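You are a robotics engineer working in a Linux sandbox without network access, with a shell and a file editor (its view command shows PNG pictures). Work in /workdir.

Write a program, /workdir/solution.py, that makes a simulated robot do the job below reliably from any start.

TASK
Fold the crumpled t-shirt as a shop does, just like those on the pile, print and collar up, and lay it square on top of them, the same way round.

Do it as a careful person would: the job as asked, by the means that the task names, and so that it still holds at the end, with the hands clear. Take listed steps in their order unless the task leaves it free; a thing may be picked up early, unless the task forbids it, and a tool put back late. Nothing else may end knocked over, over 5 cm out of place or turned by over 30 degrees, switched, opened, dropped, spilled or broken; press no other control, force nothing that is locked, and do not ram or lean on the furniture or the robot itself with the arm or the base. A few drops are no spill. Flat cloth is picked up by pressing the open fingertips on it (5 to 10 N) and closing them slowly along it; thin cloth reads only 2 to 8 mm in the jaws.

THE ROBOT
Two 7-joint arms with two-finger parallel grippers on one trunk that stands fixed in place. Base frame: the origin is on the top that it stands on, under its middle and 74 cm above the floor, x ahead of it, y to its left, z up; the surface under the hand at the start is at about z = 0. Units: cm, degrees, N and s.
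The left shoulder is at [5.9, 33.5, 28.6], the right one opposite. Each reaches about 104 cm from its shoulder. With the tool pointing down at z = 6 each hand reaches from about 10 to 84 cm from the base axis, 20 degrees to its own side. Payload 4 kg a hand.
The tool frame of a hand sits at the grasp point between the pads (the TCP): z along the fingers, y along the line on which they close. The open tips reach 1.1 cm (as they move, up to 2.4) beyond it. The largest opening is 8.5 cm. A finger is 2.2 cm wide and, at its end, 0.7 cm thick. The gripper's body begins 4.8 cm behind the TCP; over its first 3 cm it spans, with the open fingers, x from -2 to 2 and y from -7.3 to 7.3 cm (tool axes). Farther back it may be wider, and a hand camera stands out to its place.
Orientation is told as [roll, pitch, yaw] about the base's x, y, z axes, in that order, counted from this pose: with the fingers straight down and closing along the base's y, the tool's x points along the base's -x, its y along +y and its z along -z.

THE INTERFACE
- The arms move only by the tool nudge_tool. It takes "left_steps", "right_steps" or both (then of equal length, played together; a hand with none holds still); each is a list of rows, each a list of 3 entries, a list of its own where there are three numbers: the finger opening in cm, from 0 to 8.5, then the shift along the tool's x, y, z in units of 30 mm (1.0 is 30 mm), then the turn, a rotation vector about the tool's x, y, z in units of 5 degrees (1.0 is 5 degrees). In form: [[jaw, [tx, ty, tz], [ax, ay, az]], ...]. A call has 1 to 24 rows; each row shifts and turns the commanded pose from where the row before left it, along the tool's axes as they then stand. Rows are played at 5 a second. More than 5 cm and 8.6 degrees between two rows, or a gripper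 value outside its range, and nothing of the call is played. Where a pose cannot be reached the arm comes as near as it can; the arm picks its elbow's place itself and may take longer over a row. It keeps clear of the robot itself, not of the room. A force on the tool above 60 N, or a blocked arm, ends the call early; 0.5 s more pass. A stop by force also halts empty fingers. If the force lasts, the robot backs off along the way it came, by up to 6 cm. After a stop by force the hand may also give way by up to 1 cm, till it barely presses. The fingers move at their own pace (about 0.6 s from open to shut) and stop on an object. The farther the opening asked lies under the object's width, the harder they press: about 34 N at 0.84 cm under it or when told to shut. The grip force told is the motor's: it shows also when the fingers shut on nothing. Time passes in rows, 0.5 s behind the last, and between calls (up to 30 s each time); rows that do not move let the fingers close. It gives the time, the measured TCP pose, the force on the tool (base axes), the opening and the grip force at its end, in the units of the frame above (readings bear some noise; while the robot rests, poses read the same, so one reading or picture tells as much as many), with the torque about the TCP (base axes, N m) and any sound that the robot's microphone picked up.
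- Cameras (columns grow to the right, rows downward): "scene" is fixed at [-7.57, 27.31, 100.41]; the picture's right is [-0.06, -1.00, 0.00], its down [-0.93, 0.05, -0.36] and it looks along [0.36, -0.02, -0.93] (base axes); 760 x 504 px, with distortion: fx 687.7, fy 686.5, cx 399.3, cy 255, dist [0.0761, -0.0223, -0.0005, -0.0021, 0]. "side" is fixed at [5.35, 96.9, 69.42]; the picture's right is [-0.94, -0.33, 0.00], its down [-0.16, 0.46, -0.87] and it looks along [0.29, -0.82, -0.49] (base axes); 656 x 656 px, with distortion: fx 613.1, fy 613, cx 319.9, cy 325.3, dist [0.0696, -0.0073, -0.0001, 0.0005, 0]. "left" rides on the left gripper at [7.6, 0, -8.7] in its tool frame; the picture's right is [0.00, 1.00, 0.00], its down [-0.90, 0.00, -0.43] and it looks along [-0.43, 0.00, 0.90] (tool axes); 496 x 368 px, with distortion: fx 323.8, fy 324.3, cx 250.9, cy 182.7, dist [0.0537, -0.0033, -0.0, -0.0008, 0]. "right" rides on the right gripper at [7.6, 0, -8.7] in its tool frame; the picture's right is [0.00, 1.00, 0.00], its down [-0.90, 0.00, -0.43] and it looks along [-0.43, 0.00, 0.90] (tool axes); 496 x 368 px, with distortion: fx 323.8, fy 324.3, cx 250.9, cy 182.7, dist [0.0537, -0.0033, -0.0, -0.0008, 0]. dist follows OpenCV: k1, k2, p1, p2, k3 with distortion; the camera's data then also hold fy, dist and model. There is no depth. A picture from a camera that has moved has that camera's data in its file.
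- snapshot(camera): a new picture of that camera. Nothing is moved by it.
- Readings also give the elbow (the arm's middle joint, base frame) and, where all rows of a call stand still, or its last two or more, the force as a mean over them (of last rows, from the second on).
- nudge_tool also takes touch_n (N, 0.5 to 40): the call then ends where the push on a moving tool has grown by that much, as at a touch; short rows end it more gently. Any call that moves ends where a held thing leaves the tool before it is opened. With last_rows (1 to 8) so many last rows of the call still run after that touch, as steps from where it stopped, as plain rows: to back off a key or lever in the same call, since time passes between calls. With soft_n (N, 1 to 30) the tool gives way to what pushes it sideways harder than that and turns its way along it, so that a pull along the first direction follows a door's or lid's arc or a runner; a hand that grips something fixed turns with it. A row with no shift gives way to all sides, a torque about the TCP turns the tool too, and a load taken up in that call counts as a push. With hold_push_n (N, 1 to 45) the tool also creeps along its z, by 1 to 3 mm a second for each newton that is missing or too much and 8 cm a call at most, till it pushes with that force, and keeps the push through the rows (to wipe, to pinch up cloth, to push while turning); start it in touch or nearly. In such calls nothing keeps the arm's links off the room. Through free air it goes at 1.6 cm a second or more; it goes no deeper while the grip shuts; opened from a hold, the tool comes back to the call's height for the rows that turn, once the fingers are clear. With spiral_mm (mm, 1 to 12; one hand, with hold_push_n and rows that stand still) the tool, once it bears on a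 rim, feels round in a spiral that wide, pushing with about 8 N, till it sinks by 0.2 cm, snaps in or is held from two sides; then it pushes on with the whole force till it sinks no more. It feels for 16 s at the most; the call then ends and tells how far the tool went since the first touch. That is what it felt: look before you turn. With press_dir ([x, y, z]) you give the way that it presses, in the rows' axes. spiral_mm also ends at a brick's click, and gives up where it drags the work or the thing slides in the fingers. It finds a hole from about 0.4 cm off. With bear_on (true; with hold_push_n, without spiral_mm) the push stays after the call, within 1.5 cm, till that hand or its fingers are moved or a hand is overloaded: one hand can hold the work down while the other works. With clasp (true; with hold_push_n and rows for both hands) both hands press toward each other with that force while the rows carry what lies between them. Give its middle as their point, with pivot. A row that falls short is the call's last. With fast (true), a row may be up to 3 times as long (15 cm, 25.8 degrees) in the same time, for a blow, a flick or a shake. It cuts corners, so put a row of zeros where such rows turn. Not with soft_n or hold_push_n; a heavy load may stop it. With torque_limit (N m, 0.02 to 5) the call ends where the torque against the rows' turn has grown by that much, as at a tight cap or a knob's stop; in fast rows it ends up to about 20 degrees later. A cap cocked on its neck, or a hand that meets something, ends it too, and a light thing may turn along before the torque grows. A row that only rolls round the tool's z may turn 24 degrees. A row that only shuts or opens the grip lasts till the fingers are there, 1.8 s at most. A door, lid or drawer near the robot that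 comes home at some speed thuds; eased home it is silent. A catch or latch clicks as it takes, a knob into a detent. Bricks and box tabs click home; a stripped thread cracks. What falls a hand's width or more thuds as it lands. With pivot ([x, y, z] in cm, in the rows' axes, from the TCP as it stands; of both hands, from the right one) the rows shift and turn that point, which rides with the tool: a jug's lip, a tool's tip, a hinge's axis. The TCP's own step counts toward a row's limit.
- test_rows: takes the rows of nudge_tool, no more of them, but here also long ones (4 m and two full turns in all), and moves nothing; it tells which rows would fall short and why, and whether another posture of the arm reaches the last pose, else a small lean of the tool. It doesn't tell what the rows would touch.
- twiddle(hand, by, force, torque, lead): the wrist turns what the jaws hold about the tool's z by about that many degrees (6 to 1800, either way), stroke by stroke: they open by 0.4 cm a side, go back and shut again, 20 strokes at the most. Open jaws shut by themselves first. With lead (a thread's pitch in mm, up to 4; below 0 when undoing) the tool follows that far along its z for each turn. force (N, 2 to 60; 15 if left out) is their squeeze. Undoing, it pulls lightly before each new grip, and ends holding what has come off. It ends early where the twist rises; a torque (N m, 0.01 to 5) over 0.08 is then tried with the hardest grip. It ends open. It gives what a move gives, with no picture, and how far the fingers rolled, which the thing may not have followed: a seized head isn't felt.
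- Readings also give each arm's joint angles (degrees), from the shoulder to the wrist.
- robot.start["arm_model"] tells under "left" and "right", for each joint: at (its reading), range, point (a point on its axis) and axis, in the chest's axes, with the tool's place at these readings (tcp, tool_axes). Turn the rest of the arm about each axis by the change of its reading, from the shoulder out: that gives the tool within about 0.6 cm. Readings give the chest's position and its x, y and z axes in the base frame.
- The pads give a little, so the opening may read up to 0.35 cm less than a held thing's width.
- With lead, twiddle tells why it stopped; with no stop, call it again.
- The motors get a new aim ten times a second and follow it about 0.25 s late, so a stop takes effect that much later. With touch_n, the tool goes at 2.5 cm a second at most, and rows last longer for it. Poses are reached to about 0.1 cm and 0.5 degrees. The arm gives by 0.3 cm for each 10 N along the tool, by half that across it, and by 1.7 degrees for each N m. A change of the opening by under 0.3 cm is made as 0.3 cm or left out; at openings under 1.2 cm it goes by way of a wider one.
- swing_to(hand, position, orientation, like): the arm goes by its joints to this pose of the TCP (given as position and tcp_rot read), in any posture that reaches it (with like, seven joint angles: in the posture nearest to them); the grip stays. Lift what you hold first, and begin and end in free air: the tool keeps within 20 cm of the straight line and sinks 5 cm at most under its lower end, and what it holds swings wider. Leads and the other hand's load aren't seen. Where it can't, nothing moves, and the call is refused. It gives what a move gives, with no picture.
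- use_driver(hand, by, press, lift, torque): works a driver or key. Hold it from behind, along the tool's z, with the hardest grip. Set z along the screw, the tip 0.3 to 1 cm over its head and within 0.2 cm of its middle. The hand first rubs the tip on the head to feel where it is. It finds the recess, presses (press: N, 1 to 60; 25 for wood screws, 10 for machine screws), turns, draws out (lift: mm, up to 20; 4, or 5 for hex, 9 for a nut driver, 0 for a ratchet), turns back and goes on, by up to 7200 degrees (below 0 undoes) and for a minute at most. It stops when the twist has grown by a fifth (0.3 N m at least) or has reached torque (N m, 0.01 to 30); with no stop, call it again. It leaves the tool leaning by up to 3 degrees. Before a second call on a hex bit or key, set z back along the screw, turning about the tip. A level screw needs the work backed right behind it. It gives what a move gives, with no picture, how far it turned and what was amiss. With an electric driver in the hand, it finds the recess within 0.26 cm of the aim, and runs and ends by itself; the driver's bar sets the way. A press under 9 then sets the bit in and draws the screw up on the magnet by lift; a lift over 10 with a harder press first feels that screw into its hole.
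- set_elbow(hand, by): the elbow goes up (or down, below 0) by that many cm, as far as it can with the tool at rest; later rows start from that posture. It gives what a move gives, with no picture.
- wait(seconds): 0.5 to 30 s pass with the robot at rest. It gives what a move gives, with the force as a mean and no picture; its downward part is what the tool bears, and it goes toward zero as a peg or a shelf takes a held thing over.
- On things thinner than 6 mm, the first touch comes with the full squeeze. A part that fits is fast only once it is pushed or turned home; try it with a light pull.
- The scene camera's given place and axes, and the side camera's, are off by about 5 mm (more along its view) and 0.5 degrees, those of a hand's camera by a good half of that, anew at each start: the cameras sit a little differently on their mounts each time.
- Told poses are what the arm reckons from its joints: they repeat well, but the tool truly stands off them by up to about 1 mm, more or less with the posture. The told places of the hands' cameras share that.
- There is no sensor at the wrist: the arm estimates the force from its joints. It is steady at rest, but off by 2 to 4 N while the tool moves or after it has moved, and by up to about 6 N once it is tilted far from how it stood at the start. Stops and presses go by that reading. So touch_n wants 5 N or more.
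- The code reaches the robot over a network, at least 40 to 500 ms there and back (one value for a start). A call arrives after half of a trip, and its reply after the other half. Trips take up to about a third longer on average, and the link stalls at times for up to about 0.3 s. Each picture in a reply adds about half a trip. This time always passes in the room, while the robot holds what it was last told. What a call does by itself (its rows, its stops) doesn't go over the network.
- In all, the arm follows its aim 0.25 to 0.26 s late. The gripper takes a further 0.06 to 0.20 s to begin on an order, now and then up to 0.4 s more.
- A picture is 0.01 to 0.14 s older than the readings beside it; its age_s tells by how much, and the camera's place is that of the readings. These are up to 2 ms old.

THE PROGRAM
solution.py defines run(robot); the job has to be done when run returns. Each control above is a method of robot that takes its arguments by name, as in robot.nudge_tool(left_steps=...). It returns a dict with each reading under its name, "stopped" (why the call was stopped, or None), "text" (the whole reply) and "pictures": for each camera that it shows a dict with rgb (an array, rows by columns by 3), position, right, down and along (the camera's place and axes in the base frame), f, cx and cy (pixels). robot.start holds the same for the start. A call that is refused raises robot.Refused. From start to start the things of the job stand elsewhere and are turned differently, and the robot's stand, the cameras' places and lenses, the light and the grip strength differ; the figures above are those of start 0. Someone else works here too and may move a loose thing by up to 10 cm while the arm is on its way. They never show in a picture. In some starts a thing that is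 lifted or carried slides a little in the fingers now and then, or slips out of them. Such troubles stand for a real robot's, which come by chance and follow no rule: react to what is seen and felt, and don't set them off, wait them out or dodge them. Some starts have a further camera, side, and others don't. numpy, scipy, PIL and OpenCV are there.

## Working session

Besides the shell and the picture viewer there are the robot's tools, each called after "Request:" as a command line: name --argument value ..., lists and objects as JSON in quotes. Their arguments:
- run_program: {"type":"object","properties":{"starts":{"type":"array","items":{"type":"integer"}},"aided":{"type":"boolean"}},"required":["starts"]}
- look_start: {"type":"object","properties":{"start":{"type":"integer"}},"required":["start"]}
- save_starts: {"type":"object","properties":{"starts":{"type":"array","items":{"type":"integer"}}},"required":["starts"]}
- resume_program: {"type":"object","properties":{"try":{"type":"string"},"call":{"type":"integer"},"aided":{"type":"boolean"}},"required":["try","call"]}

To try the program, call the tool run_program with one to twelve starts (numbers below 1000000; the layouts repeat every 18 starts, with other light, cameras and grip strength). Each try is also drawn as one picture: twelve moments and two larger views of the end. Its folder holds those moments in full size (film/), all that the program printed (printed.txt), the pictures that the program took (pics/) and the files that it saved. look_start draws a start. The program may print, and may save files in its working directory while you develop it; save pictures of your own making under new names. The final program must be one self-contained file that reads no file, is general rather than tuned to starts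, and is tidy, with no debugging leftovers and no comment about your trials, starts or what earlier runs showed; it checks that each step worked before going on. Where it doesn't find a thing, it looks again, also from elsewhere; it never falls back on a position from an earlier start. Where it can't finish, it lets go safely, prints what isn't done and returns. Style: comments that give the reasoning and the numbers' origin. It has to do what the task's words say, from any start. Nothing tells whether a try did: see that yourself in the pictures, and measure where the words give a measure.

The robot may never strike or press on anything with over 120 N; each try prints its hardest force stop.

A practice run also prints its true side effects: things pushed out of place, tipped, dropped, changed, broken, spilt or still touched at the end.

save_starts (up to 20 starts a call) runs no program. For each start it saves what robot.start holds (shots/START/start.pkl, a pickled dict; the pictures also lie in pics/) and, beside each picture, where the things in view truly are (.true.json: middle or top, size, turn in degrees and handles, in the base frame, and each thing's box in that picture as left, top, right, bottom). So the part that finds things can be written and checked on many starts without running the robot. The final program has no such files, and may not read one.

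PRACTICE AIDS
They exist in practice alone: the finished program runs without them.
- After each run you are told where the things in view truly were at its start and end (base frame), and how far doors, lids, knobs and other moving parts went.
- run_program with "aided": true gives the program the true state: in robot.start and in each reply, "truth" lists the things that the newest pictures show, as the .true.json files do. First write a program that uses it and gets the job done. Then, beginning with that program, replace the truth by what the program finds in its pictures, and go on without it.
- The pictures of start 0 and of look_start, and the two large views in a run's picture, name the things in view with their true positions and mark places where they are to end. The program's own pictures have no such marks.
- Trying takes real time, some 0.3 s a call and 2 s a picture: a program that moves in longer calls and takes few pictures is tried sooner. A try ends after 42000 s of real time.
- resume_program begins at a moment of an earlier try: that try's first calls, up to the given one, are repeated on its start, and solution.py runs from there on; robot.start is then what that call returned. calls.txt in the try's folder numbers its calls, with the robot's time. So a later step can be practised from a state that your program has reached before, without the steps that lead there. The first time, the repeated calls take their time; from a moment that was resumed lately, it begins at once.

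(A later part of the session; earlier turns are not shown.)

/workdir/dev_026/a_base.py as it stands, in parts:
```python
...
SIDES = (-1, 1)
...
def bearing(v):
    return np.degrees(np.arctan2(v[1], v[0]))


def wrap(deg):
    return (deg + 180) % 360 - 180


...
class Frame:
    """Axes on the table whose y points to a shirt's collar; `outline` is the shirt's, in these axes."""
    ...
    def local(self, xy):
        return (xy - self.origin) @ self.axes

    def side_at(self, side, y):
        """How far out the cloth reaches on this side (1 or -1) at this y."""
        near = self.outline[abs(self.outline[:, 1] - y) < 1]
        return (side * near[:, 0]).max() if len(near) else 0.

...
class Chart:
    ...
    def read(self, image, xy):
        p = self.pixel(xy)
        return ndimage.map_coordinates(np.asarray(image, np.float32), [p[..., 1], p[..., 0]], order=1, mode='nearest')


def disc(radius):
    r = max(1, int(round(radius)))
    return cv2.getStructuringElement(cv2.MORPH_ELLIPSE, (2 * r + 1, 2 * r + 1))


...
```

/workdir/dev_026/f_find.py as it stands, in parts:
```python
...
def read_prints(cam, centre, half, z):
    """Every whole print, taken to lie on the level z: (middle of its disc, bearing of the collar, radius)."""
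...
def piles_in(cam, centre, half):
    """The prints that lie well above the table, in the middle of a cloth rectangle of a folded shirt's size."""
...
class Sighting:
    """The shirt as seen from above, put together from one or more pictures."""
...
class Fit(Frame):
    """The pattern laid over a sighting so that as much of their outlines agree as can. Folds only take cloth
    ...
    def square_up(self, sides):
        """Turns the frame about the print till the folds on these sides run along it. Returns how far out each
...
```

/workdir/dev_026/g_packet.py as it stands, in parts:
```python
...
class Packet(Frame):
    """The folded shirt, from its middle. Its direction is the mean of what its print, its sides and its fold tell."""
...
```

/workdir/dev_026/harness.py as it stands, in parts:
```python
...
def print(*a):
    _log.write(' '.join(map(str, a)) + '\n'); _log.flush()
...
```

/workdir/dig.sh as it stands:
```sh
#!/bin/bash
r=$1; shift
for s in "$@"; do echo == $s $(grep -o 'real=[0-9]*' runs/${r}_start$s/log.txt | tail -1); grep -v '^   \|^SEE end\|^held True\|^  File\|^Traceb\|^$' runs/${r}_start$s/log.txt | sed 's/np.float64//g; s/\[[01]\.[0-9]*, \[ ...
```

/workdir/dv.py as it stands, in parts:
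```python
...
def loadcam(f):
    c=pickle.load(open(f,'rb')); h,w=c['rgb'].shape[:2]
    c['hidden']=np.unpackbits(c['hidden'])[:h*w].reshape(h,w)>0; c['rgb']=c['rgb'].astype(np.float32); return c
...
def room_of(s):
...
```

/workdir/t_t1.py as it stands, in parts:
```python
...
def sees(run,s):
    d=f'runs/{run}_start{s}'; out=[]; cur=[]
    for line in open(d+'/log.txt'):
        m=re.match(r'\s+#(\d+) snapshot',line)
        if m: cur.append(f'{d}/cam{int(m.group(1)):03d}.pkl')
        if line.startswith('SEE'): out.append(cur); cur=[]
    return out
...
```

```bash
cd /workdir && cat seq.py; ./dig.sh 026 36 51 | sed 's/  option [^|]*| //g; s/ cost [0-9.]* \[[^]]*\] -*[0-9]*//; s/ st [0-9.]* sl [0-9.-]*//; s/  down[^|]*|//; s/text [^|]*|//' | cut -c1-230
```

```text
# seq.py RUN start:from-to ... : top views (base x up) of each sighting, with the action that followed
from dv import *
from t_t1 import sees
import sys,re
ims=[]
for a in sys.argv[2:]:
    s,r=a.split(':'); lo,hi=map(int,r.split('-')); S=sees(sys.argv[1],s)
    acts=[' '.join(m[0]+m[1]+m[2] for m in re.findall(r'^(?:LAY (\w+).*flip (.)|(TUCK|SLIDE|CLIMB|TROUBLE|span \d+|held F))',b,re.M)) for b in re.split(r'^SEE',open(f'runs/{sys.argv[1]}_start{s}/log.txt').read(),flags=re.M)[1:]]
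    for k in range(lo,hi+1):
        if k>=len(S) or not S[k]: break
        cams=[loadcam(f) for f in S[k][-2:]]; t=[t for t in cams[-1]['truth'] if 'neck' in t][0]
        ch=Chart(t['centre'][:2],30,5,-90); W=[ch.warp(c,.8,c['rgb'],cloth_pixels(c['rgb'])) for c in cams]; im=max(W,key=lambda w:w[1].sum())[0][::-1]; im=(255*(im.clip(0,255)/255)**.75).astype(np.uint8).copy()
        for l,p in zip('hHsSn',t['own_corners']+[t['neck']]):
            u,v=ch.pixel(p[:2]); cv2.putText(im,l,(int(u)-4,ch.n-int(v)+4),0,.45,(255,0,0),1)
        cv2.putText(im,f"{s}:{k} {t['lies_open']} > {acts[k]}",(3,14),0,.45,(220,0,0),1); ims.append(im)
tile(ims,min(6,len(ims)),'view/a.png')
== 36 real=8291
LAYOUT 0 | 
SEE 0 area 346 blue 0  | LAY tip flip False [R] | 
SEE 1 area 582 blue 0  | LAY pair flip False [L, R] | span 42.0 planned 40 |  
SEE 2 area 956 blue 0  |  OPEN agreement 0.46 up False sides [-1] neck False hem False | LAY flank flip True [L, R] | span 33.1 planned 30 |  
SEE 3 area 1140 blue 40  | FOLD? folded [] flat [-1] skew 0.4 | LAY fold flip False [L, R] | 
SEE 4 area 1141 blue 41  | FOLD? folded [-1] flat [1] skew 1.8 | TUCK [L, R] | 
SEE 5 area 706 blue 41  | FOLD? folded [-1, 1] flat [] skew 2.2 | TUCK [R, L] | 
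SEE 6 area 404 blue 39  | PACKET [18.2 24. ] jut 1.0 fill 0.92 [ 1.5 -1. ] its collar is not in the middle of its edge [(17.3), (17.8), (17.8), (19.2), (17.3)] [-51.5 -12.4] 11 | OPEN agreement 0.21 up True sides [] neck True hem 
SEE 7 area 536 blue 11  | LAY pair flip True [L, R] | span 38.6 planned 40 |  
SEE 8 area 793 blue 6  |  OPEN agreement 0.37 up False sides [1] neck False hem False | LAY flank flip True [R, L] | span 29.4 planned 30 |  
SEE 9 area 1016 blue 29  | FOLD? folded [] flat [] skew 4.1 | OPEN agreement 0.12 up True sides [] neck False hem True | LAY hem flip False [R, L] | span 20.1 planned 25 |  
SEE 10 area 1038 blue 34  | FOLD? folded [] flat [] skew 0.6 | OPEN agreement 0.27 up True sides [1] neck False hem True | LAY hem flip False [R, L] | span 19.3 planned 25 |  
SEE 11 area 1067 blue 35  | FOLD? folded [] flat [1] skew 0.8 | LAY fold flip False [R, L] | 
SEE 12 area 815 blue 33  | FOLD? folded [] flat [] skew 0.5 | OPEN agreement 0.11 up True sides [] neck False hem True | LAY hem flip False [R, L] | span 16.8 planned 25 |  
SEE 13 area 929 blue 35  | FOLD? folded [] flat [] skew 5.0 | OPEN agreement 0.16 up True sides [-1] neck False hem False | LAY side flip False [R, L] | span 22.7 planned 30 |  
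SEE 14 area 1116 blue 37  | FOLD? folded [] flat [] skew 3.0 | OPEN agreement 0.21 up True sides [] neck False hem True | LAY hem flip False [L, R] | span 22.5 planned 25 |  
SEE 15 area 1114 blue 40  | FOLD? folded [] flat [] skew 0.0 | OPEN agreement 0.47 up True sides [1] neck False hem True | LAY flank flip False [R, L] | span 33.9 planned 30 |  
SEE 16 area 1178 blue 36  | FOLD? folded [] flat [1] skew 2.8 | LAY fold flip False [R, L] | 
SEE 17 area 854 blue 27  |  OPEN agreement 0.53 up True sides [-1] neck False hem False | LAY flank flip False [R, L] | span 31.1 planned 30 |  
SEE 18 area 1264 blue 38  | FOLD? folded [] flat [1] skew 0.1 | LAY fold flip False [R, L] | 
SEE 19 area 944 blue 35  | FOLD? folded [1] flat [] skew 0.4 | LAY fold flip False [R, L] | 
SEE 20 area 895 blue 36  | FOLD? folded [] flat [-1] skew 5.8 | OPEN agreement 0.46 up True sides [-1] neck True hem False | LAY shoulders flip False [L, R] | 
SEE 21 area 1094 blue 27  | FOLD? folded [] flat [] skew 1.6 | OPEN agreement 0.38 up True sides [-1] neck False hem True | LAY side flip False [R, L] | span 29.7 planned 30 |  
SEE 22 area 1404 blue 40  | FOLD? folded [] flat [-1, 1] skew 0.3 | LAY fold flip False [R, L] | 
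SEE 23 area 1042 blue 38  | FOLD? folded [1] flat [-1] skew 0.8 | TUCK [R, L] | Not done: the shirt is not yet spread out, folded or on the pile (it would not lie well enough). | 
== 51 real=7776
LAYOUT 15 | 
SEE 0 area 350 blue 0  | LAY tip flip False [L] | 
SEE 1 area 646 blue 0  | LAY pair flip False [L, R] | span 42.1 planned 40 |  
SEE 2 area 804 blue 0  |  OPEN agreement 0.37 up False sides [-1] neck False hem False | LAY side flip True [L, R] | span 22.8 planned 30 |  
SEE 3 area 874 blue 20  |  OPEN agreement 0.51 up True sides [-1, 1] neck False hem True | LAY hem flip False [L, R] | span 31.9 planned 25 |  
SEE 4 area 1050 blue 21  |  OPEN agreement 0.41 up True sides [1] neck False hem True | LAY side flip False [R, L] | span 28.1 planned 30 |  
SEE 5 area 1071 blue 24  |  OPEN agreement 0.41 up True sides [1] neck False hem True | LAY hem flip False [R, L] | span 22.3 planned 25 |  
SEE 6 area 1021 blue 37  | FOLD? folded [] flat [] skew 1.1 | OPEN agreement 0.32 up True sides [1] neck False hem True | LAY side flip False [R, L] | span 27.8 planned 30 |  
SEE 7 area 1068 blue 27  | FOLD? folded [] flat [] skew 2.6 | OPEN agreement 0.38 up True sides [1] neck False hem True | LAY hem flip False [R, L] | span 23.3 planned 25 |  
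SEE 8 area 1053 blue 32  | FOLD? folded [] flat [] skew 5.8 | OPEN agreement 0.35 up True sides [1] neck False hem True | LAY shoulders flip False [R, L] | 
SEE 9 area 997 blue 30  | FOLD? folded [] flat [] skew 1.5 | OPEN agreement 0.14 up True sides [1] neck False hem True | LAY side flip False [R, L] | span 32.5 planned 30 |  
SEE 10 area 1098 blue 30  | FOLD? folded [] flat [] skew 4.3 | OPEN agreement 0.37 up True sides [1] neck False hem True | LAY hem flip False [R, L] | span 25.2 planned 25 |  
SEE 11 area 1154 blue 36  | FOLD? folded [] flat [] skew 3.9 | OPEN agreement 0.28 up True sides [1] neck False hem True | LAY shoulders flip False [R, L] | 
SEE 12 area 1059 blue 35  | FOLD? folded [] flat [] skew 0.2 | OPEN agreement 0.24 up True sides [1] neck False hem True | LAY side flip False [R, L] | span 32.9 planned 30 |  
SEE 13 area 1156 blue 21  |  OPEN agreement 0.42 up True sides [-1] neck True hem False | LAY shoulders flip False [L, R] | 
SEE 14 area 984 blue 35  | FOLD? folded [] flat [] skew 11.4 | OPEN agreement 0.32 up True sides [1] neck False hem True | LAY hem flip False [R, L] | span 18.3 planned 25 |  
SEE 15 area 985 blue 37  | FOLD? folded [] flat [] skew 0.3 | OPEN agreement 0.28 up True sides [1] neck False hem True | LAY pair flip True [R, L] | span 39.1 planned 40 |  
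SEE 16 area 877 blue 42  | FOLD? folded [] flat [] skew 7.1 | OPEN agreement 0.46 up True sides [] neck True hem False | LAY apex flip True [R, L] | span 35.9 planned 30 |  
SEE 17 area 912 blue 9  |  OPEN agreement 0.43 up False sides [1] neck False hem True | LAY hem flip True [L, R] | span 23.4 planned 25 |  
SEE 18 area 988 blue 37  | FOLD? folded [] flat [] skew 0.5 | OPEN agreement 0.23 up True sides [-1] neck False hem False | LAY tip flip False [R] | 
SEE 19 area 563 blue 0  | LAY pair flip True [R, L] | span 42.0 planned 40 |  
SEE 20 area 970 blue 37  | FOLD? folded [] flat [] skew 0.4 | OPEN agreement 0.53 up True sides [-1] neck True hem False | LAY flank flip False [L, R] | span 32.5 planned 30 |  
SEE 21 area 1037 blue 37  | FOLD? folded [] flat [] skew 2.2 | OPEN agreement 0.32 up True sides [] neck False hem False | LAY shoulders flip False [R, L] | 
SEE 22 area 1272 blue 40  | FOLD? folded [] flat [1] skew 0.7 | LAY fold flip False [L, R] | 
SEE 23 area 989 blue 40  | FOLD? folded [1] flat [-1] skew 0.6 | TUCK [L, R] | Not done: the shirt is not yet spread out, folded or on the pile (it would not lie well enough). | 
```

```bash
cd /workdir && python3 seq.py 026 36:6-23
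```

```text
(no output)
```

View /workdir/view/a.png

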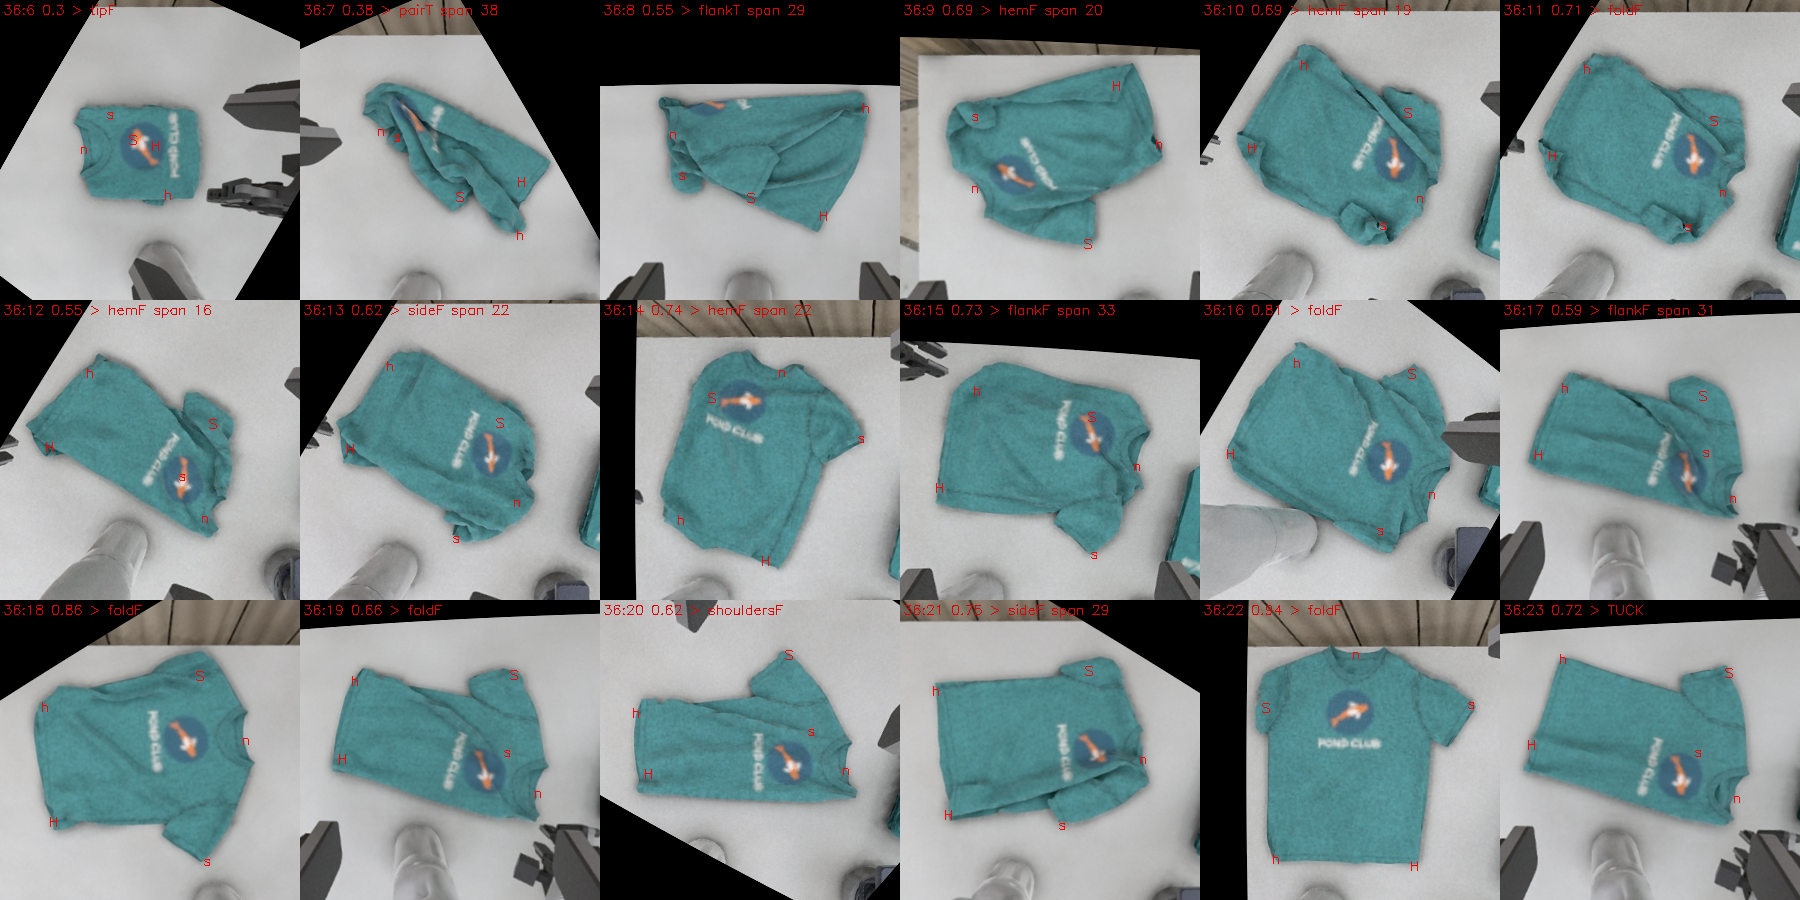

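```bash
cd /workdir && python3 seq.py 026 51:1-18
```

```text
(no output)
```

View /workdir/view/a.png

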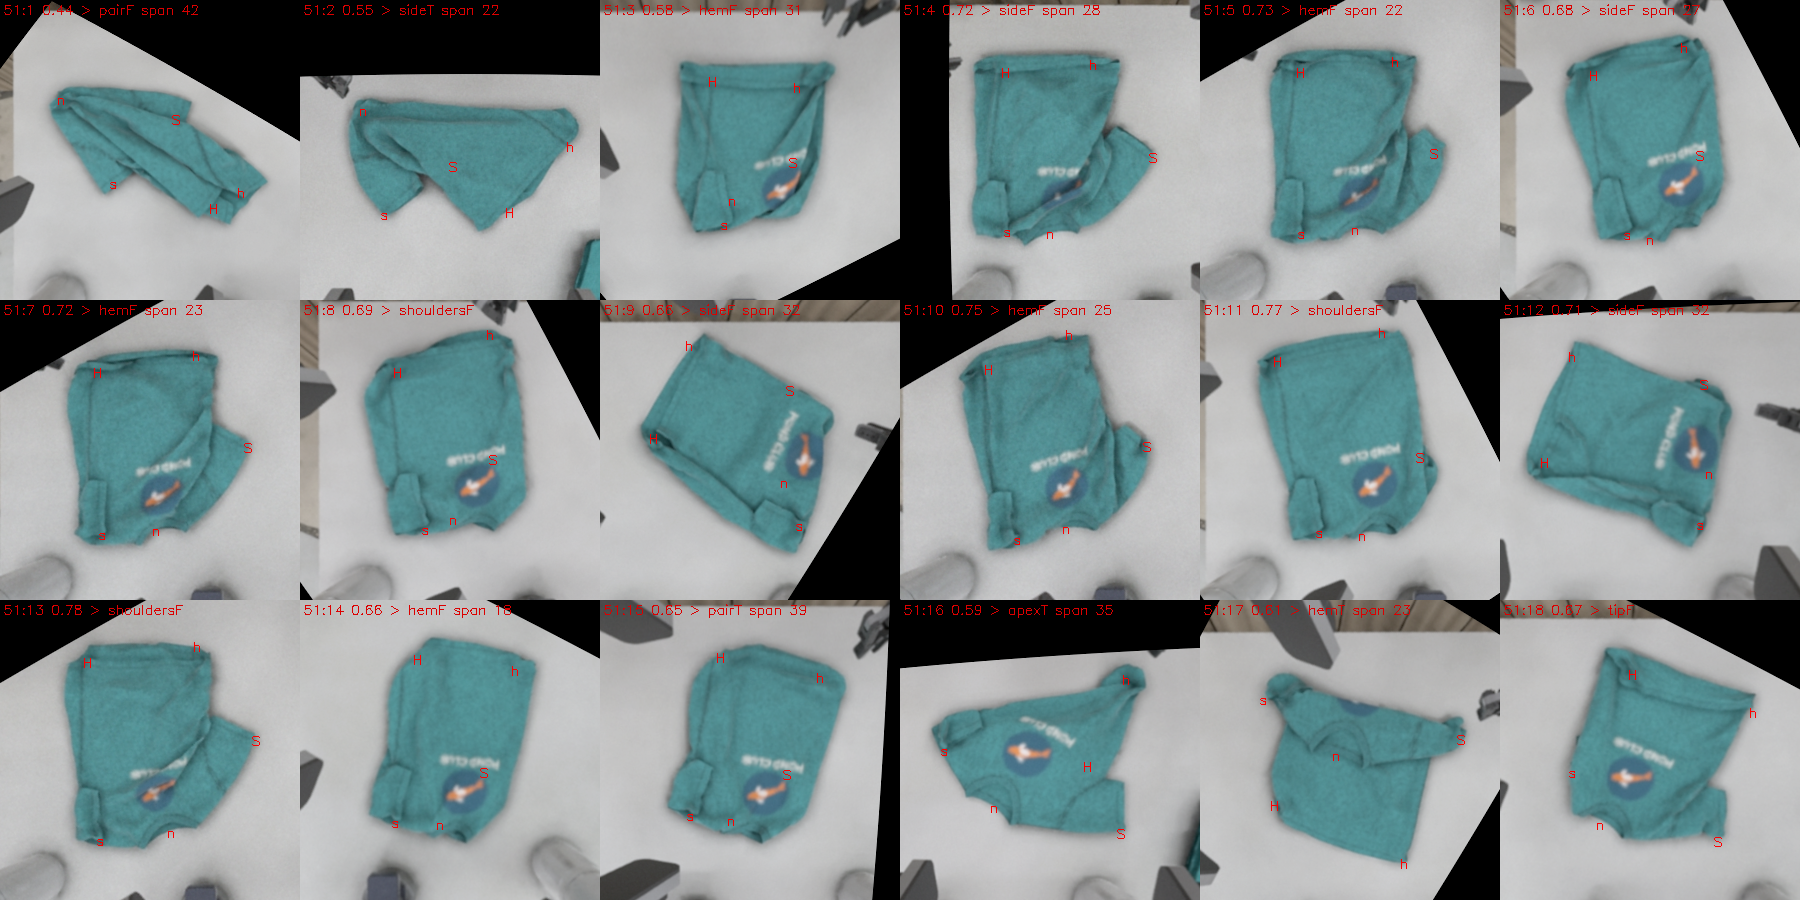

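```bash
cd /workdir && cat t_t1.py | head -30; cat > t_nk.py <<'EOF'
from dv import *
from t_t1 import sees
import sys,re
def note(*a): pass
def sighting(run,s,k,S):
    cams=[loadcam(f) for f in S[k]]; T=cams[-1]['truth']; t=[t for t in T if 'neck' in t][0]
    room,_=room_of(int(s)%18); return room,cams,t
if __name__=='__main__':
  for d in sorted(sum((glob.glob(f'runs/{r}_start*') for r in sys.argv[1:]),[])):
    run,s=re.findall(r'\d+',d); L=open(d+'/log.txt').read()
    if 'ON PILE' not in L: continue
    S=sees(run,s); B=re.split(r'^SEE',L,flags=re.M)[1:]
    last=max(i for i,b in enumerate(B) if 'ON PILE' in b); first=max(i for i,b in enumerate(B[:last]) if 'LAY fold' in b and 'folded []' in b)
    out=[]
    for k in range(first,last+1):
        room,cams,t=sighting(run,s,k,S); pk='PACKET' in B[k]
        sh=Sighting(room,cams[-2:] if not pk else cams[:1],np.array(t['centre'][:2]),2 if pk else .8)
        if not sh.area or not sh.print: out.append('?'); continue
        neck=np.array(t['neck'][:2]); true=bearing(neck-sh.print[0])
        if pk: f=Packet(sh); tag='P'
        else:
            f=Fit(sh); narrow=[s for s in SIDES if all(4<f.side_at(s,y)<12 for y in range(-6,-37,-3))]
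            if narrow: f.square_up(narrow)
            tag=''.join('-+'[s>0] for s in narrow) or 'O'
        out.append('%s n%.1f p%.0f'%(tag,f.local(neck)[0],wrap(sh.print[1]-true)))
    print(d[5:],' | '.join(out))
EOF
OMP_NUM_THREADS=1 python3 t_nk.py 024 026
```

```text
from dv import *
import re
def sees(run,s):
    d=f'runs/{run}_start{s}'; out=[]; cur=[]
    for line in open(d+'/log.txt'):
        m=re.match(r'\s+#(\d+) snapshot',line)
        if m: cur.append(f'{d}/cam{int(m.group(1)):03d}.pkl')
        if line.startswith('SEE'): out.append(cur); cur=[]
    return out
if __name__=='__main__':
  ims=[]
  for s,k in((0,4),(6,3),(9,4),(2,3),(30,4),(6,4)):
    cams=[loadcam(f) for f in sees('008',s)[k]]; t=[t for t in cams[-1]['truth'] if 'neck' in t][0]
    c=np.array(t['own_corners'])[:,:2]; n=np.array(t['neck'][:2]); room,_=room_of(s%18)
    S=Sighting(room,cams,np.array(t['centre'][:2]))
    pr=read_prints(cams[0],n,30,.5); a=pr[0][1] if pr else bearing(n-c[:2].mean(0))
    ch=Chart(n-22*heading(a),28,10,a-90); xy=ch.cells()
    im=np.dstack([S.chart.read(S.rgb[...,i],xy) for i in range(3)])[::-1].clip(0,255).astype(np.uint8).copy()
    for g in range(-25,26,5):
        p=int(ch.n/2+g*10); cv2.line(im,(p,0),(p,ch.n),(255,255,0) if g==0 else (200,200,255),1)
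    for g in range(0,46,5):
        p=int(ch.n/2-220+g*10); cv2.line(im,(0,p),(ch.n,p),(255,255,0) if g==0 else (200,200,255),1)
    print(s,k,np.round((c-n)@turn2(a-90),1).tolist(),[np.round((p[0]-n)@turn2(a-90),1) for p in pr]); ims.append(im)
  tile(ims,3,'view/a.png')
024_start18 O n0.4 p3 | - n-0.3 p-1 | -+ n0.1 p2 | P n0.4 p5 | P n0.0 p2
024_start19 O n0.8 p4 | + n-0.7 p-3 | -+ n-0.3 p-3 | P n-0.4 p-3 | P n-0.6 p-5
024_start20 O n0.8 p5 | + n0.6 p4 | -+ n0.1 p1 | P n-0.0 p2 | P n0.2 p4
024_start26 O n-1.0 p-2 | + n0.8 p4 | -+ n0.1 p-0 | P n-0.4 p6 | P n-0.6 p0
024_start31 O n0.4 p2 | + n1.2 p2 | -+ n-0.1 p1 | P n2.0 p6 | P n1.7 p7
024_start35 O n-1.3 p-7 | - n-1.2 p-4 | -+ n-1.6 p-6 | P n-0.6 p2 | P n-0.3 p-1 | P n-0.5 p0
026_start37 O n-0.2 p0 | - n-1.3 p-3 | -+ n-1.0 p-4 | P n0.3 p-5 | P n0.0 p-7
026_start40 - n-1.6 p-4 | + n-0.5 p-1 | -+ n-1.3 p-3 | P n-1.4 p-2 | P n-1.5 p-5
026_start41 O n0.3 p1 | + n1.0 p3 | -+ n-0.2 p-4 | P n-0.3 p-3 | P n0.1 p-2
026_start43 O n0.1 p2 | - n-1.0 p1 | + n-0.7 p1 | + n-0.1 p3 | -+ n-1.3 p-2 | + n-0.5 p0 | -+ n-1.0 p-1 | P n-0.9 p-3 | P n-0.8 p-1
026_start44 O n0.1 p-0 | + n-0.3 p-1 | -+ n0.3 p4 | P n-1.0 p-0 | P n-1.1 p-1
026_start46 O n-0.2 p0 | - n0.4 p3 | -+ n-0.3 p-3 | P n-0.6 p5 | P n-0.6 p-0
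026_start49 O n-0.2 p3 | - n0.2 p-0 | -+ n0.3 p-1 | P n0.8 p2 | P n0.8 p0
026_start50 O n1.5 p8 | + n1.0 p4 | -+ n1.0 p7 | P n0.5 p3 | P n0.8 p6 | P n0.2 p-1 | P n0.1 p-2 | P n0.8 p2
026_start52 O n-0.9 p-5 | + n-1.2 p-4 | -+ n-0.2 p1 | P n-2.1 p-7 | P n-0.9 p0
026_start53 O n0.5 p7 | + n-0.9 p-2 | -+ n-0.6 p-1 | P n-1.4 p-5 | P n-1.2 p-3
```

```bash
cd /workdir && cat > t_nk2.py <<'EOF'
from t_nk import *
R=[]
for d in sorted(sum((glob.glob(f'runs/{r}_start*') for r in sys.argv[1:]),[])):
    run,s=re.findall(r'\d+',d); L=open(d+'/log.txt').read()
    if 'ON PILE' not in L: continue
    S=sees(run,s); B=re.split(r'^SEE',L,flags=re.M)[1:]
    last=max(i for i,b in enumerate(B) if 'ON PILE' in b)
    room,cams,t=sighting(run,s,last,S); sh=Sighting(room,cams[:1],np.array(t['centre'][:2]),2); pk=Packet(sh)
    n=re.findall(r'#(\d+) snapshot',B[last].split('ON PILE')[0]); c0,c1=(loadcam(f'{d}/cam{int(k):03d}.pkl') for k in (n[0],n[-1]))
    top=lambda c:max([t for t in c['truth'] if 'folded' in t['name']],key=lambda t:t['centre'][2])
    P=top(c0); F=Frame(np.array(P['centre'][:2]),P['yaw']+90); e=piles_in(c0,F.origin,26)[0]
    P1=top(c1); F1=Frame(np.array(P1['centre'][:2]),P1['yaw']+90); t1=[t for t in c1['truth'] if 'neck' in t][0]
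    pr=read_prints(c1,F.origin,20,8.2)[0]
    row=[*F.local(e.centre),wrap(e.collar-F.collar),*e.local(pk.origin),wrap(pk.collar-e.collar),pk.disc[0],pk.local(np.array(t['neck'][:2]))[0],wrap(sh.print[1]-pk.collar),*e.local(pr[0]),e.local(np.array(t1['neck'][:2]))[0],wrap(pr[1]-e.collar),*F.local(F1.origin)]
    R.append(row); print(d[5:],'pile err %4.1f %4.1f %4.1f | berth %4.1f %4.1f %5.1f | packet disc %4.1f neck %4.1f print %4.1f | on pile disc %4.1f %4.1f neck %4.1f print %4.1f | moved %4.1f %4.1f'%tuple(row),re.findall(r'CLIMB (\[.*?\])',B[last])[0])
print(np.mean(R,0).round(1)); print(np.std(R,0).round(1))
EOF
OMP_NUM_THREADS=1 python3 t_nk2.py 024 026
```

```text
024_start18 pile err -5.4 26.5 10.0 | berth  0.9 -0.2   0.1 | packet disc -0.4 neck  0.0 print -0.1 | on pile disc -0.8 -28.8 neck  1.6 print -9.0 | moved  0.0  0.0 ['left', 'right']
024_start19 pile err -0.1  0.0  2.0 | berth -1.1 27.2  -1.5 | packet disc  0.6 neck -0.6 print  1.5 | on pile disc  0.0 -1.5 neck -1.2 print  8.0 | moved  0.0  0.0 ['left', 'right']
024_start20 pile err -0.3  0.0  1.0 | berth -1.8 26.6  -2.5 | packet disc -0.3 neck  0.2 print  1.5 | on pile disc -0.9 -1.3 neck -2.2 print  6.0 | moved -0.1 -0.2 ['left', 'right']
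024_start26 pile err  0.2 -0.3  2.0 | berth -2.9 28.3   0.4 | packet disc -0.3 neck -0.6 print  1.6 | on pile disc -0.3 -1.1 neck -1.3 print  3.0 | moved  0.1 -0.7 ['left', 'right']
024_start31 pile err -0.4 -0.3  1.0 | berth -0.3 28.3   6.9 | packet disc  1.0 neck  1.7 print  3.1 | on pile disc -0.0 -0.6 neck -0.6 print  6.0 | moved  0.0  0.0 ['left', 'right']
024_start35 pile err  0.0 -0.0  1.0 | berth -1.1 25.1 -16.7 | packet disc  0.0 neck -0.5 print  2.7 | on pile disc -0.8 -0.7 neck -0.7 print  2.0 | moved  0.0  0.0 ['left']
026_start37 pile err -0.1 -0.0  2.0 | berth -1.0 26.7   4.7 | packet disc  1.2 neck  0.0 print -1.7 | on pile disc  0.5 -1.2 neck  0.5 print  2.0 | moved  0.0  0.0 ['left', 'right']
026_start40 pile err -0.1  0.1  1.0 | berth -2.7 26.4 -10.9 | packet disc -0.4 neck -1.5 print  0.9 | on pile disc -0.8 -1.3 neck -2.3 print  4.0 | moved -0.1  0.6 ['left', 'right']
026_start41 pile err  3.0 27.4  2.0 | berth  0.3 -0.9  -0.3 | packet disc  0.0 neck  0.1 print -2.7 | on pile disc -4.2 -29.0 neck -4.1 print  0.0 | moved  0.0  0.0 ['left', 'right']
026_start43 pile err -0.0 -0.4  0.0 | berth -2.6 26.9  -4.9 | packet disc  1.0 neck -0.8 print  7.9 | on pile disc  0.6 -0.1 neck -1.6 print  8.0 | moved -0.1  0.1 ['right', 'left']
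026_start44 pile err -0.0 -0.0  1.0 | berth -4.2 27.3   4.1 | packet disc -0.5 neck -1.1 print  1.9 | on pile disc -0.8 -0.4 neck -1.0 print  2.0 | moved  0.0  0.0 ['left', 'right']
026_start46 pile err -0.3 -0.0  1.0 | berth -1.7 26.0  -9.7 | packet disc -0.8 neck -0.6 print -1.3 | on pile disc -0.5 -0.4 neck -1.5 print  3.0 | moved  0.2 -0.4 ['left', 'right']
026_start49 pile err -0.7 -0.1  1.0 | berth -0.4 26.5  -2.2 | packet disc  0.4 neck  0.8 print -1.8 | on pile disc  0.2 -0.6 neck  0.6 print -4.0 | moved  0.0  0.0 ['left', 'right']
026_start50 pile err -0.8 -0.4  1.0 | berth -0.9 26.8   3.1 | packet disc  0.2 neck  0.8 print -1.1 | on pile disc  0.8 -1.1 neck  0.2 print  3.0 | moved -0.0  0.1 ['left']
026_start52 pile err -0.7 -0.1  1.0 | berth -0.7 27.7   9.6 | packet disc -0.5 neck -0.9 print  2.4 | on pile disc -1.5 -1.0 neck -3.1 print  2.0 | moved  0.0 -0.1 ['left', 'right']
026_start53 pile err -0.1 -0.1 -1.0 | berth -1.3 27.1   8.2 | packet disc -0.3 neck -1.2 print  0.8 | on pile disc -0.6 -1.2 neck -2.6 print  8.0 | moved  0.0  0.0 ['left', 'right']
[-0.4  3.3  1.6 -1.4 23.5 -0.7  0.  -0.3  1.  -0.6 -4.4 -1.2  2.8  0.
 -0. ]
[1.5 8.9 2.3 1.2 9.1 7.  0.6 0.8 2.5 1.1 9.3 1.4 4.3 0.1 0.3]
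```

```bash
cd /workdir && python3 seq.py 026 43:2-11 40:2-15
```

```text
(no output)
```

View /workdir/view/a.png

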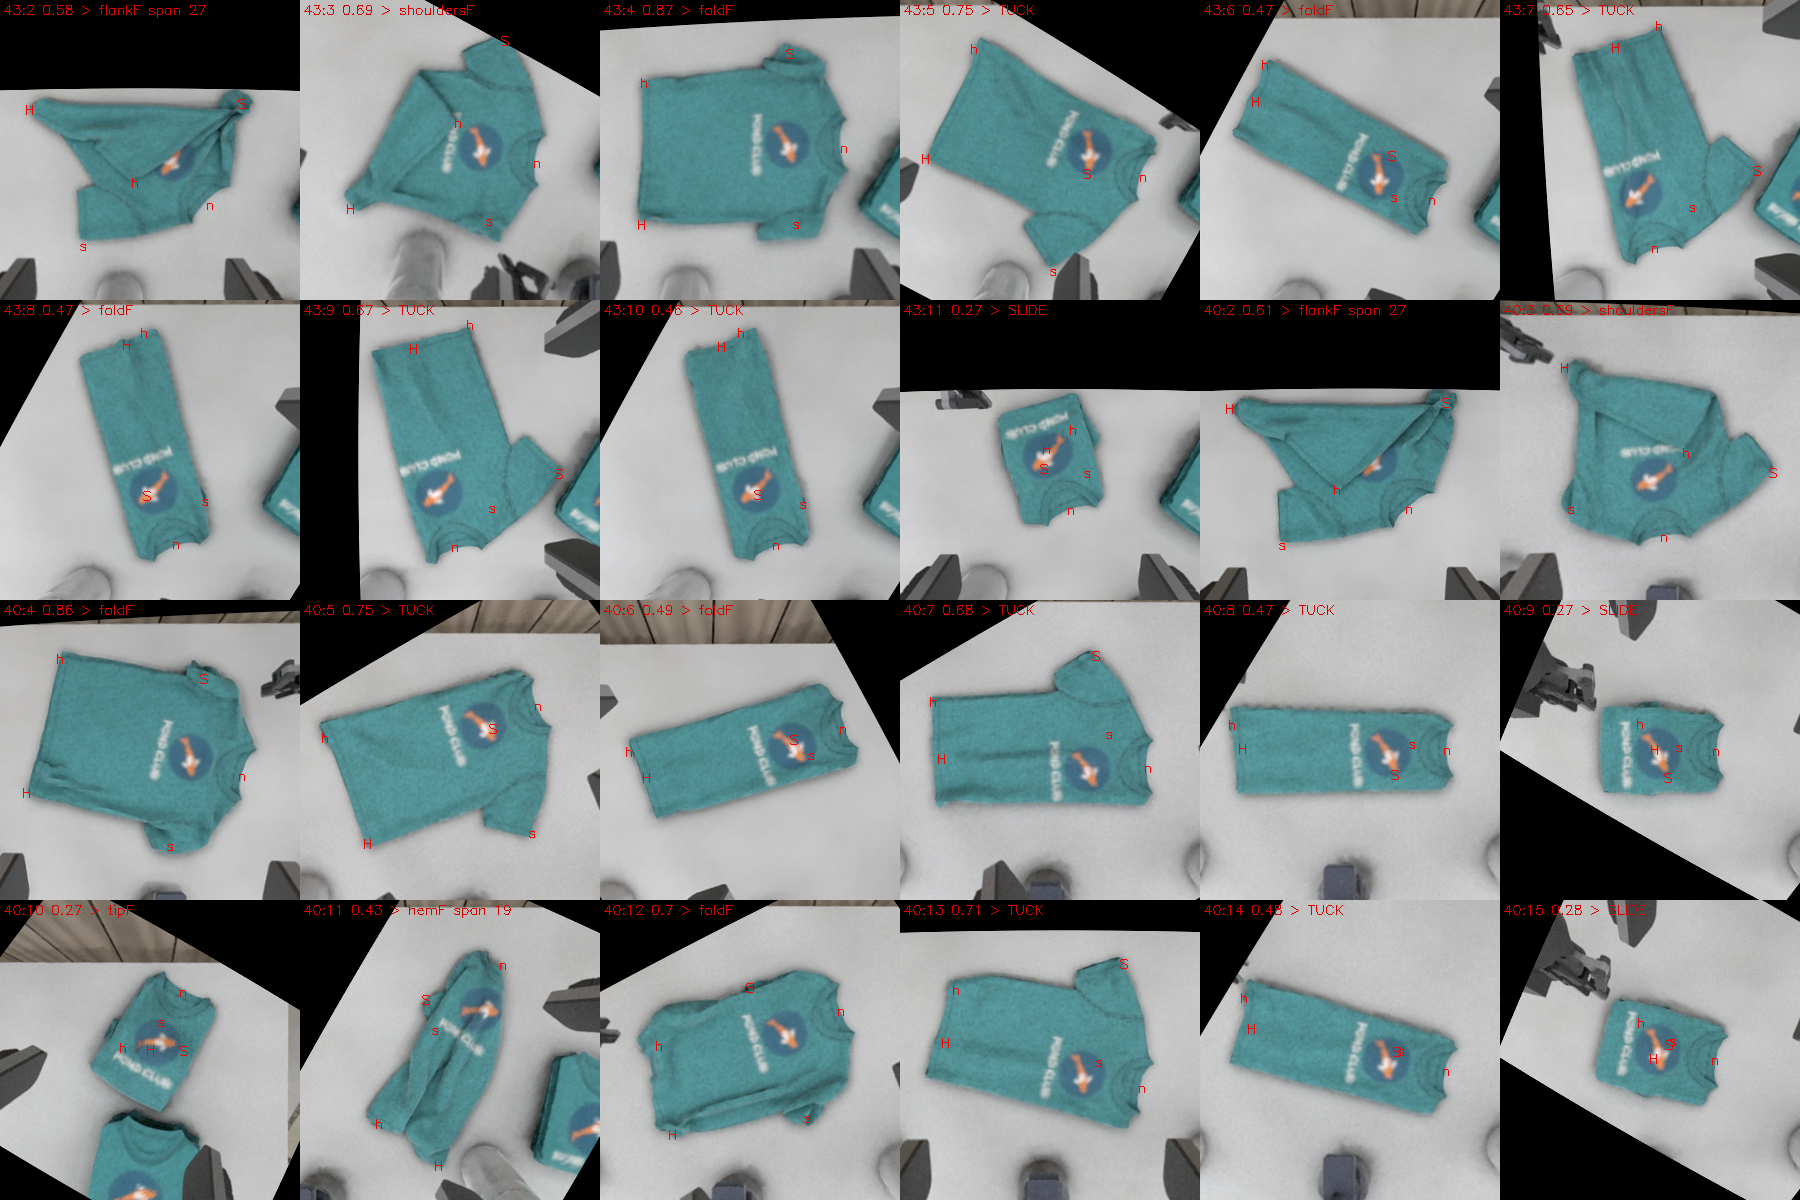

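```bash
cd /workdir && grep -h "^FOLD?" runs/026_start43/log.txt runs/026_start40/log.txt | cut -c1-290
```

```text
FOLD? folded [] flat [] skew 1.1 [[17.3, 21.5, 23.2, 22.2, 20.1, 14.2, 13.6, 13.1, 8.4, -1.3, -11.0, 0.0], [17.7, 17.1, 16.9, 15.8, 15.1, 14.6, 14.4, 14.3, 14.3, 16.4, 16.4, 0.0]] [[-0.9, 0.5, -0.5, 1.0, -0.5], [-28.2, -29.0, -30.8, -32.6, -33.1]]
FOLD? folded [] flat [-1, 1] skew 0.7 [[17.4, 18.8, 19.7, 20.1, 17.3, 15.0, 14.9, 14.3, 13.9, 13.4, 12.8, 12.7], [18.2, 18.5, 18.8, 18.9, 19.0, 15.6, 15.9, 16.0, 16.1, 16.5, 16.3, 15.8]] [[-2.2, -0.9, -1.7, -0.6, -1.8], [-41.3, -41.2, -41.0, -41.3, -41.5]]
FOLD? folded [-1] flat [1] skew 4.5 [[8.9, 9.0, 8.7, 8.6, 8.3, 8.1, 8.4, 8.4, 8.4, 8.8, 9.1, 9.2], [21.1, 23.8, 22.8, 21.3, 19.5, 15.8, 15.8, 15.9, 16.2, 16.6, 17.2, 17.3]] [[-1.3, -0.8, -0.7, -0.1, -0.9], [-42.5, -42.2, -41.0, -40.8, -40.8]]
FOLD? folded [1] flat [] skew 4.4 [[9.0, 9.2, 9.3, 9.3, 9.4, 9.6, 9.6, 9.8, 10.0, 10.0, 10.1, 10.2], [6.9, 7.0, 6.9, 7.0, 7.0, 7.1, 7.0, 6.8, 6.9, 6.9, 7.0, 6.7]] [[-1.4, -0.1, -0.8, 0.5, -20.0], [-43.0, -42.6, -42.8, -42.3, -20.0]]
FOLD? folded [1] flat [-1] skew 4.6 [[17.9, 21.5, 24.2, 23.4, 21.3, 19.2, 15.1, 14.7, 14.2, 13.8, 13.1, 12.8], [6.8, 6.6, 6.5, 6.3, 6.3, 6.2, 6.2, 6.4, 6.7, 6.6, 6.6, 6.6]] [[-1.3, 0.2, -1.0, 0.5, -20.0], [-43.1, -42.9, -42.6, -42.6, -20.0]]
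FOLD? folded [1] flat [] skew 3.1 [[8.8, 9.7, 9.1, 9.1, 9.2, 9.3, 9.5, 9.5, 9.9, 10.0, 10.1, 10.4], [6.8, 6.8, 6.7, 6.7, 6.6, 6.7, 6.6, 6.6, 6.7, 6.9, 6.7, 6.7]] [[-0.4, 0.5, -0.4, 0.4, -20.0], [-43.2, -42.9, -42.3, -42.2, -20.0]]
FOLD? folded [1] flat [-1] skew 2.8 [[18.8, 23.0, 24.8, 23.3, 21.5, 16.0, 15.9, 15.6, 15.2, 14.9, 14.5, 14.2], [6.0, 6.3, 6.4, 6.4, 6.4, 6.5, 6.5, 6.4, 6.3, 6.2, 6.3, 6.4]] [[-0.4, 0.6, -0.7, 0.7, -20.0], [-43.0, -42.9, -43.0, -43.0, -20.0]]
FOLD? folded [-1, 1] flat [] skew 3.6 [[8.3, 8.9, 8.5, 8.3, 8.2, 8.4, 8.4, 8.5, 8.5, 8.6, 8.7, 8.5], [7.3, 7.2, 7.3, 7.3, 7.2, 7.3, 7.3, 7.4, 7.4, 7.4, 7.2, 7.8]] [[-0.4, 0.8, -0.2, 0.7, -1.2], [-43.5, -43.5, -42.3, -42.3, -39.4]]
FOLD? folded [] flat [] skew 3.0 [[18.2, 22.2, 23.7, 22.8, 21.2, 15.5, 15.1, 14.8, 11.5, 2.8, -8.6, -12.0], [17.9, 18.8, 18.6, 16.9, 15.2, 14.5, 13.8, 13.2, 13.3, 14.2, 15.0, 12.2]] [[-0.8, 1.0, -0.2, 0.9, -0.6], [-29.3, -30.2, -32.0, -33.1, -34.5]]
FOLD? folded [] flat [-1, 1] skew 0.7 [[15.3, 16.9, 18.0, 18.2, 18.4, 15.2, 14.9, 14.8, 14.7, 14.5, 13.9, 13.6], [17.6, 19.1, 19.7, 19.6, 17.1, 15.3, 15.4, 15.6, 15.8, 15.8, 15.9, 16.0]] [[-1.7, 0.1, -0.9, 0.2, -1.3], [-41.9, -41.9, -41.4, -41.2, -41.3]]
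FOLD? folded [-1] flat [1] skew 3.9 [[9.2, 9.0, 8.9, 9.0, 8.8, 9.0, 9.1, 9.1, 8.9, 8.9, 9.1, 9.0], [19.1, 23.5, 23.1, 21.5, 20.0, 15.9, 15.9, 16.2, 16.6, 16.8, 17.2, 17.4]] [[-1.8, -0.4, -0.7, -0.1, -1.1], [-43.7, -43.5, -42.3, -41.8, -41.6]]
FOLD? folded [1] flat [] skew 1.1 [[10.7, 10.5, 10.2, 10.1, 10.1, 10.3, 10.1, 10.1, 10.1, 10.1, 10.2, 10.3], [7.0, 7.1, 7.1, 6.9, 7.0, 7.0, 7.0, 6.9, 6.9, 6.9, 6.8, 6.2]] [[-1.9, -0.3, -1.2, -0.5, -20.0], [-43.4, -43.1, -42.6, -42.3, -20.0]]
FOLD? folded [1] flat [-1] skew 1.7 [[17.5, 21.0, 23.7, 23.2, 21.4, 15.3, 15.1, 15.0, 14.7, 14.7, 14.4, 14.1], [7.0, 6.8, 6.8, 6.6, 6.6, 6.7, 6.7, 6.7, 7.0, 7.0, 6.8, 6.6]] [[-0.8, 0.4, -0.5, 0.1, -41.2], [-43.1, -43.3, -43.0, -42.4, -41.9]]
FOLD? folded [-1, 1] flat [] skew 4.3 [[8.1, 8.1, 8.1, 8.1, 8.0, 8.3, 8.5, 8.5, 8.5, 8.7, 8.7, 8.9], [7.4, 7.4, 7.4, 7.4, 7.5, 7.5, 7.7, 7.8, 8.0, 8.0, 8.1, 8.1]] [[-2.1, 0.4, -0.6, -0.1, -21.6], [-43.6, -43.6, -43.1, -42.3, -42.3]]
FOLD? folded [] flat [] skew 6.9 [[8.1, 8.6, 8.5, 9.8, 10.8, 8.1, 8.3, 8.1, 8.1, 8.9, 9.5, 9.7], [1.4, 2.8, 4.5, 5.8, 6.8, 7.8, 8.2, 8.5, 8.2, 8.2, 8.1, 8.0]] [[-4.3, -2.0, -2.7, -13.2, -20.4], [-42.6, -42.6, -42.2, -44.0, -43.5]]
FOLD? folded [] flat [1] skew 3.1 [[11.2, 11.6, 11.3, 11.5, 11.3, 10.3, 10.1, 10.9, 11.6, 11.8, 11.5, 9.8], [14.8, 16.0, 18.4, 18.4, 16.8, 14.8, 14.9, 14.9, 14.8, 14.5, 14.1, 13.9]] [[-0.5, 0.6, -0.2, -0.2, -1.1], [-40.3, -41.0, -39.8, -41.5, -41.7]]
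FOLD? folded [1] flat [-1] skew 1.8 [[17.8, 21.9, 24.4, 23.4, 21.3, 15.8, 15.6, 15.3, 15.2, 15.0, 14.5, 13.4], [8.4, 8.4, 8.2, 8.2, 8.1, 8.2, 8.3, 8.2, 8.2, 8.3, 8.3, 8.4]] [[-0.7, 0.9, -0.5, 0.1, -0.8], [-42.5, -42.1, -42.4, -42.5, -42.4]]
FOLD? folded [-1, 1] flat [] skew 3.5 [[7.8, 7.7, 7.8, 7.8, 7.8, 7.9, 8.0, 8.2, 8.3, 8.2, 8.2, 8.0], [8.4, 8.5, 8.5, 8.4, 8.5, 8.6, 8.7, 8.8, 8.9, 8.9, 8.9, 9.0]] [[-2.0, 0.6, -0.2, 0.2, -0.8], [-43.0, -43.0, -42.0, -42.3, -42.3]]
```

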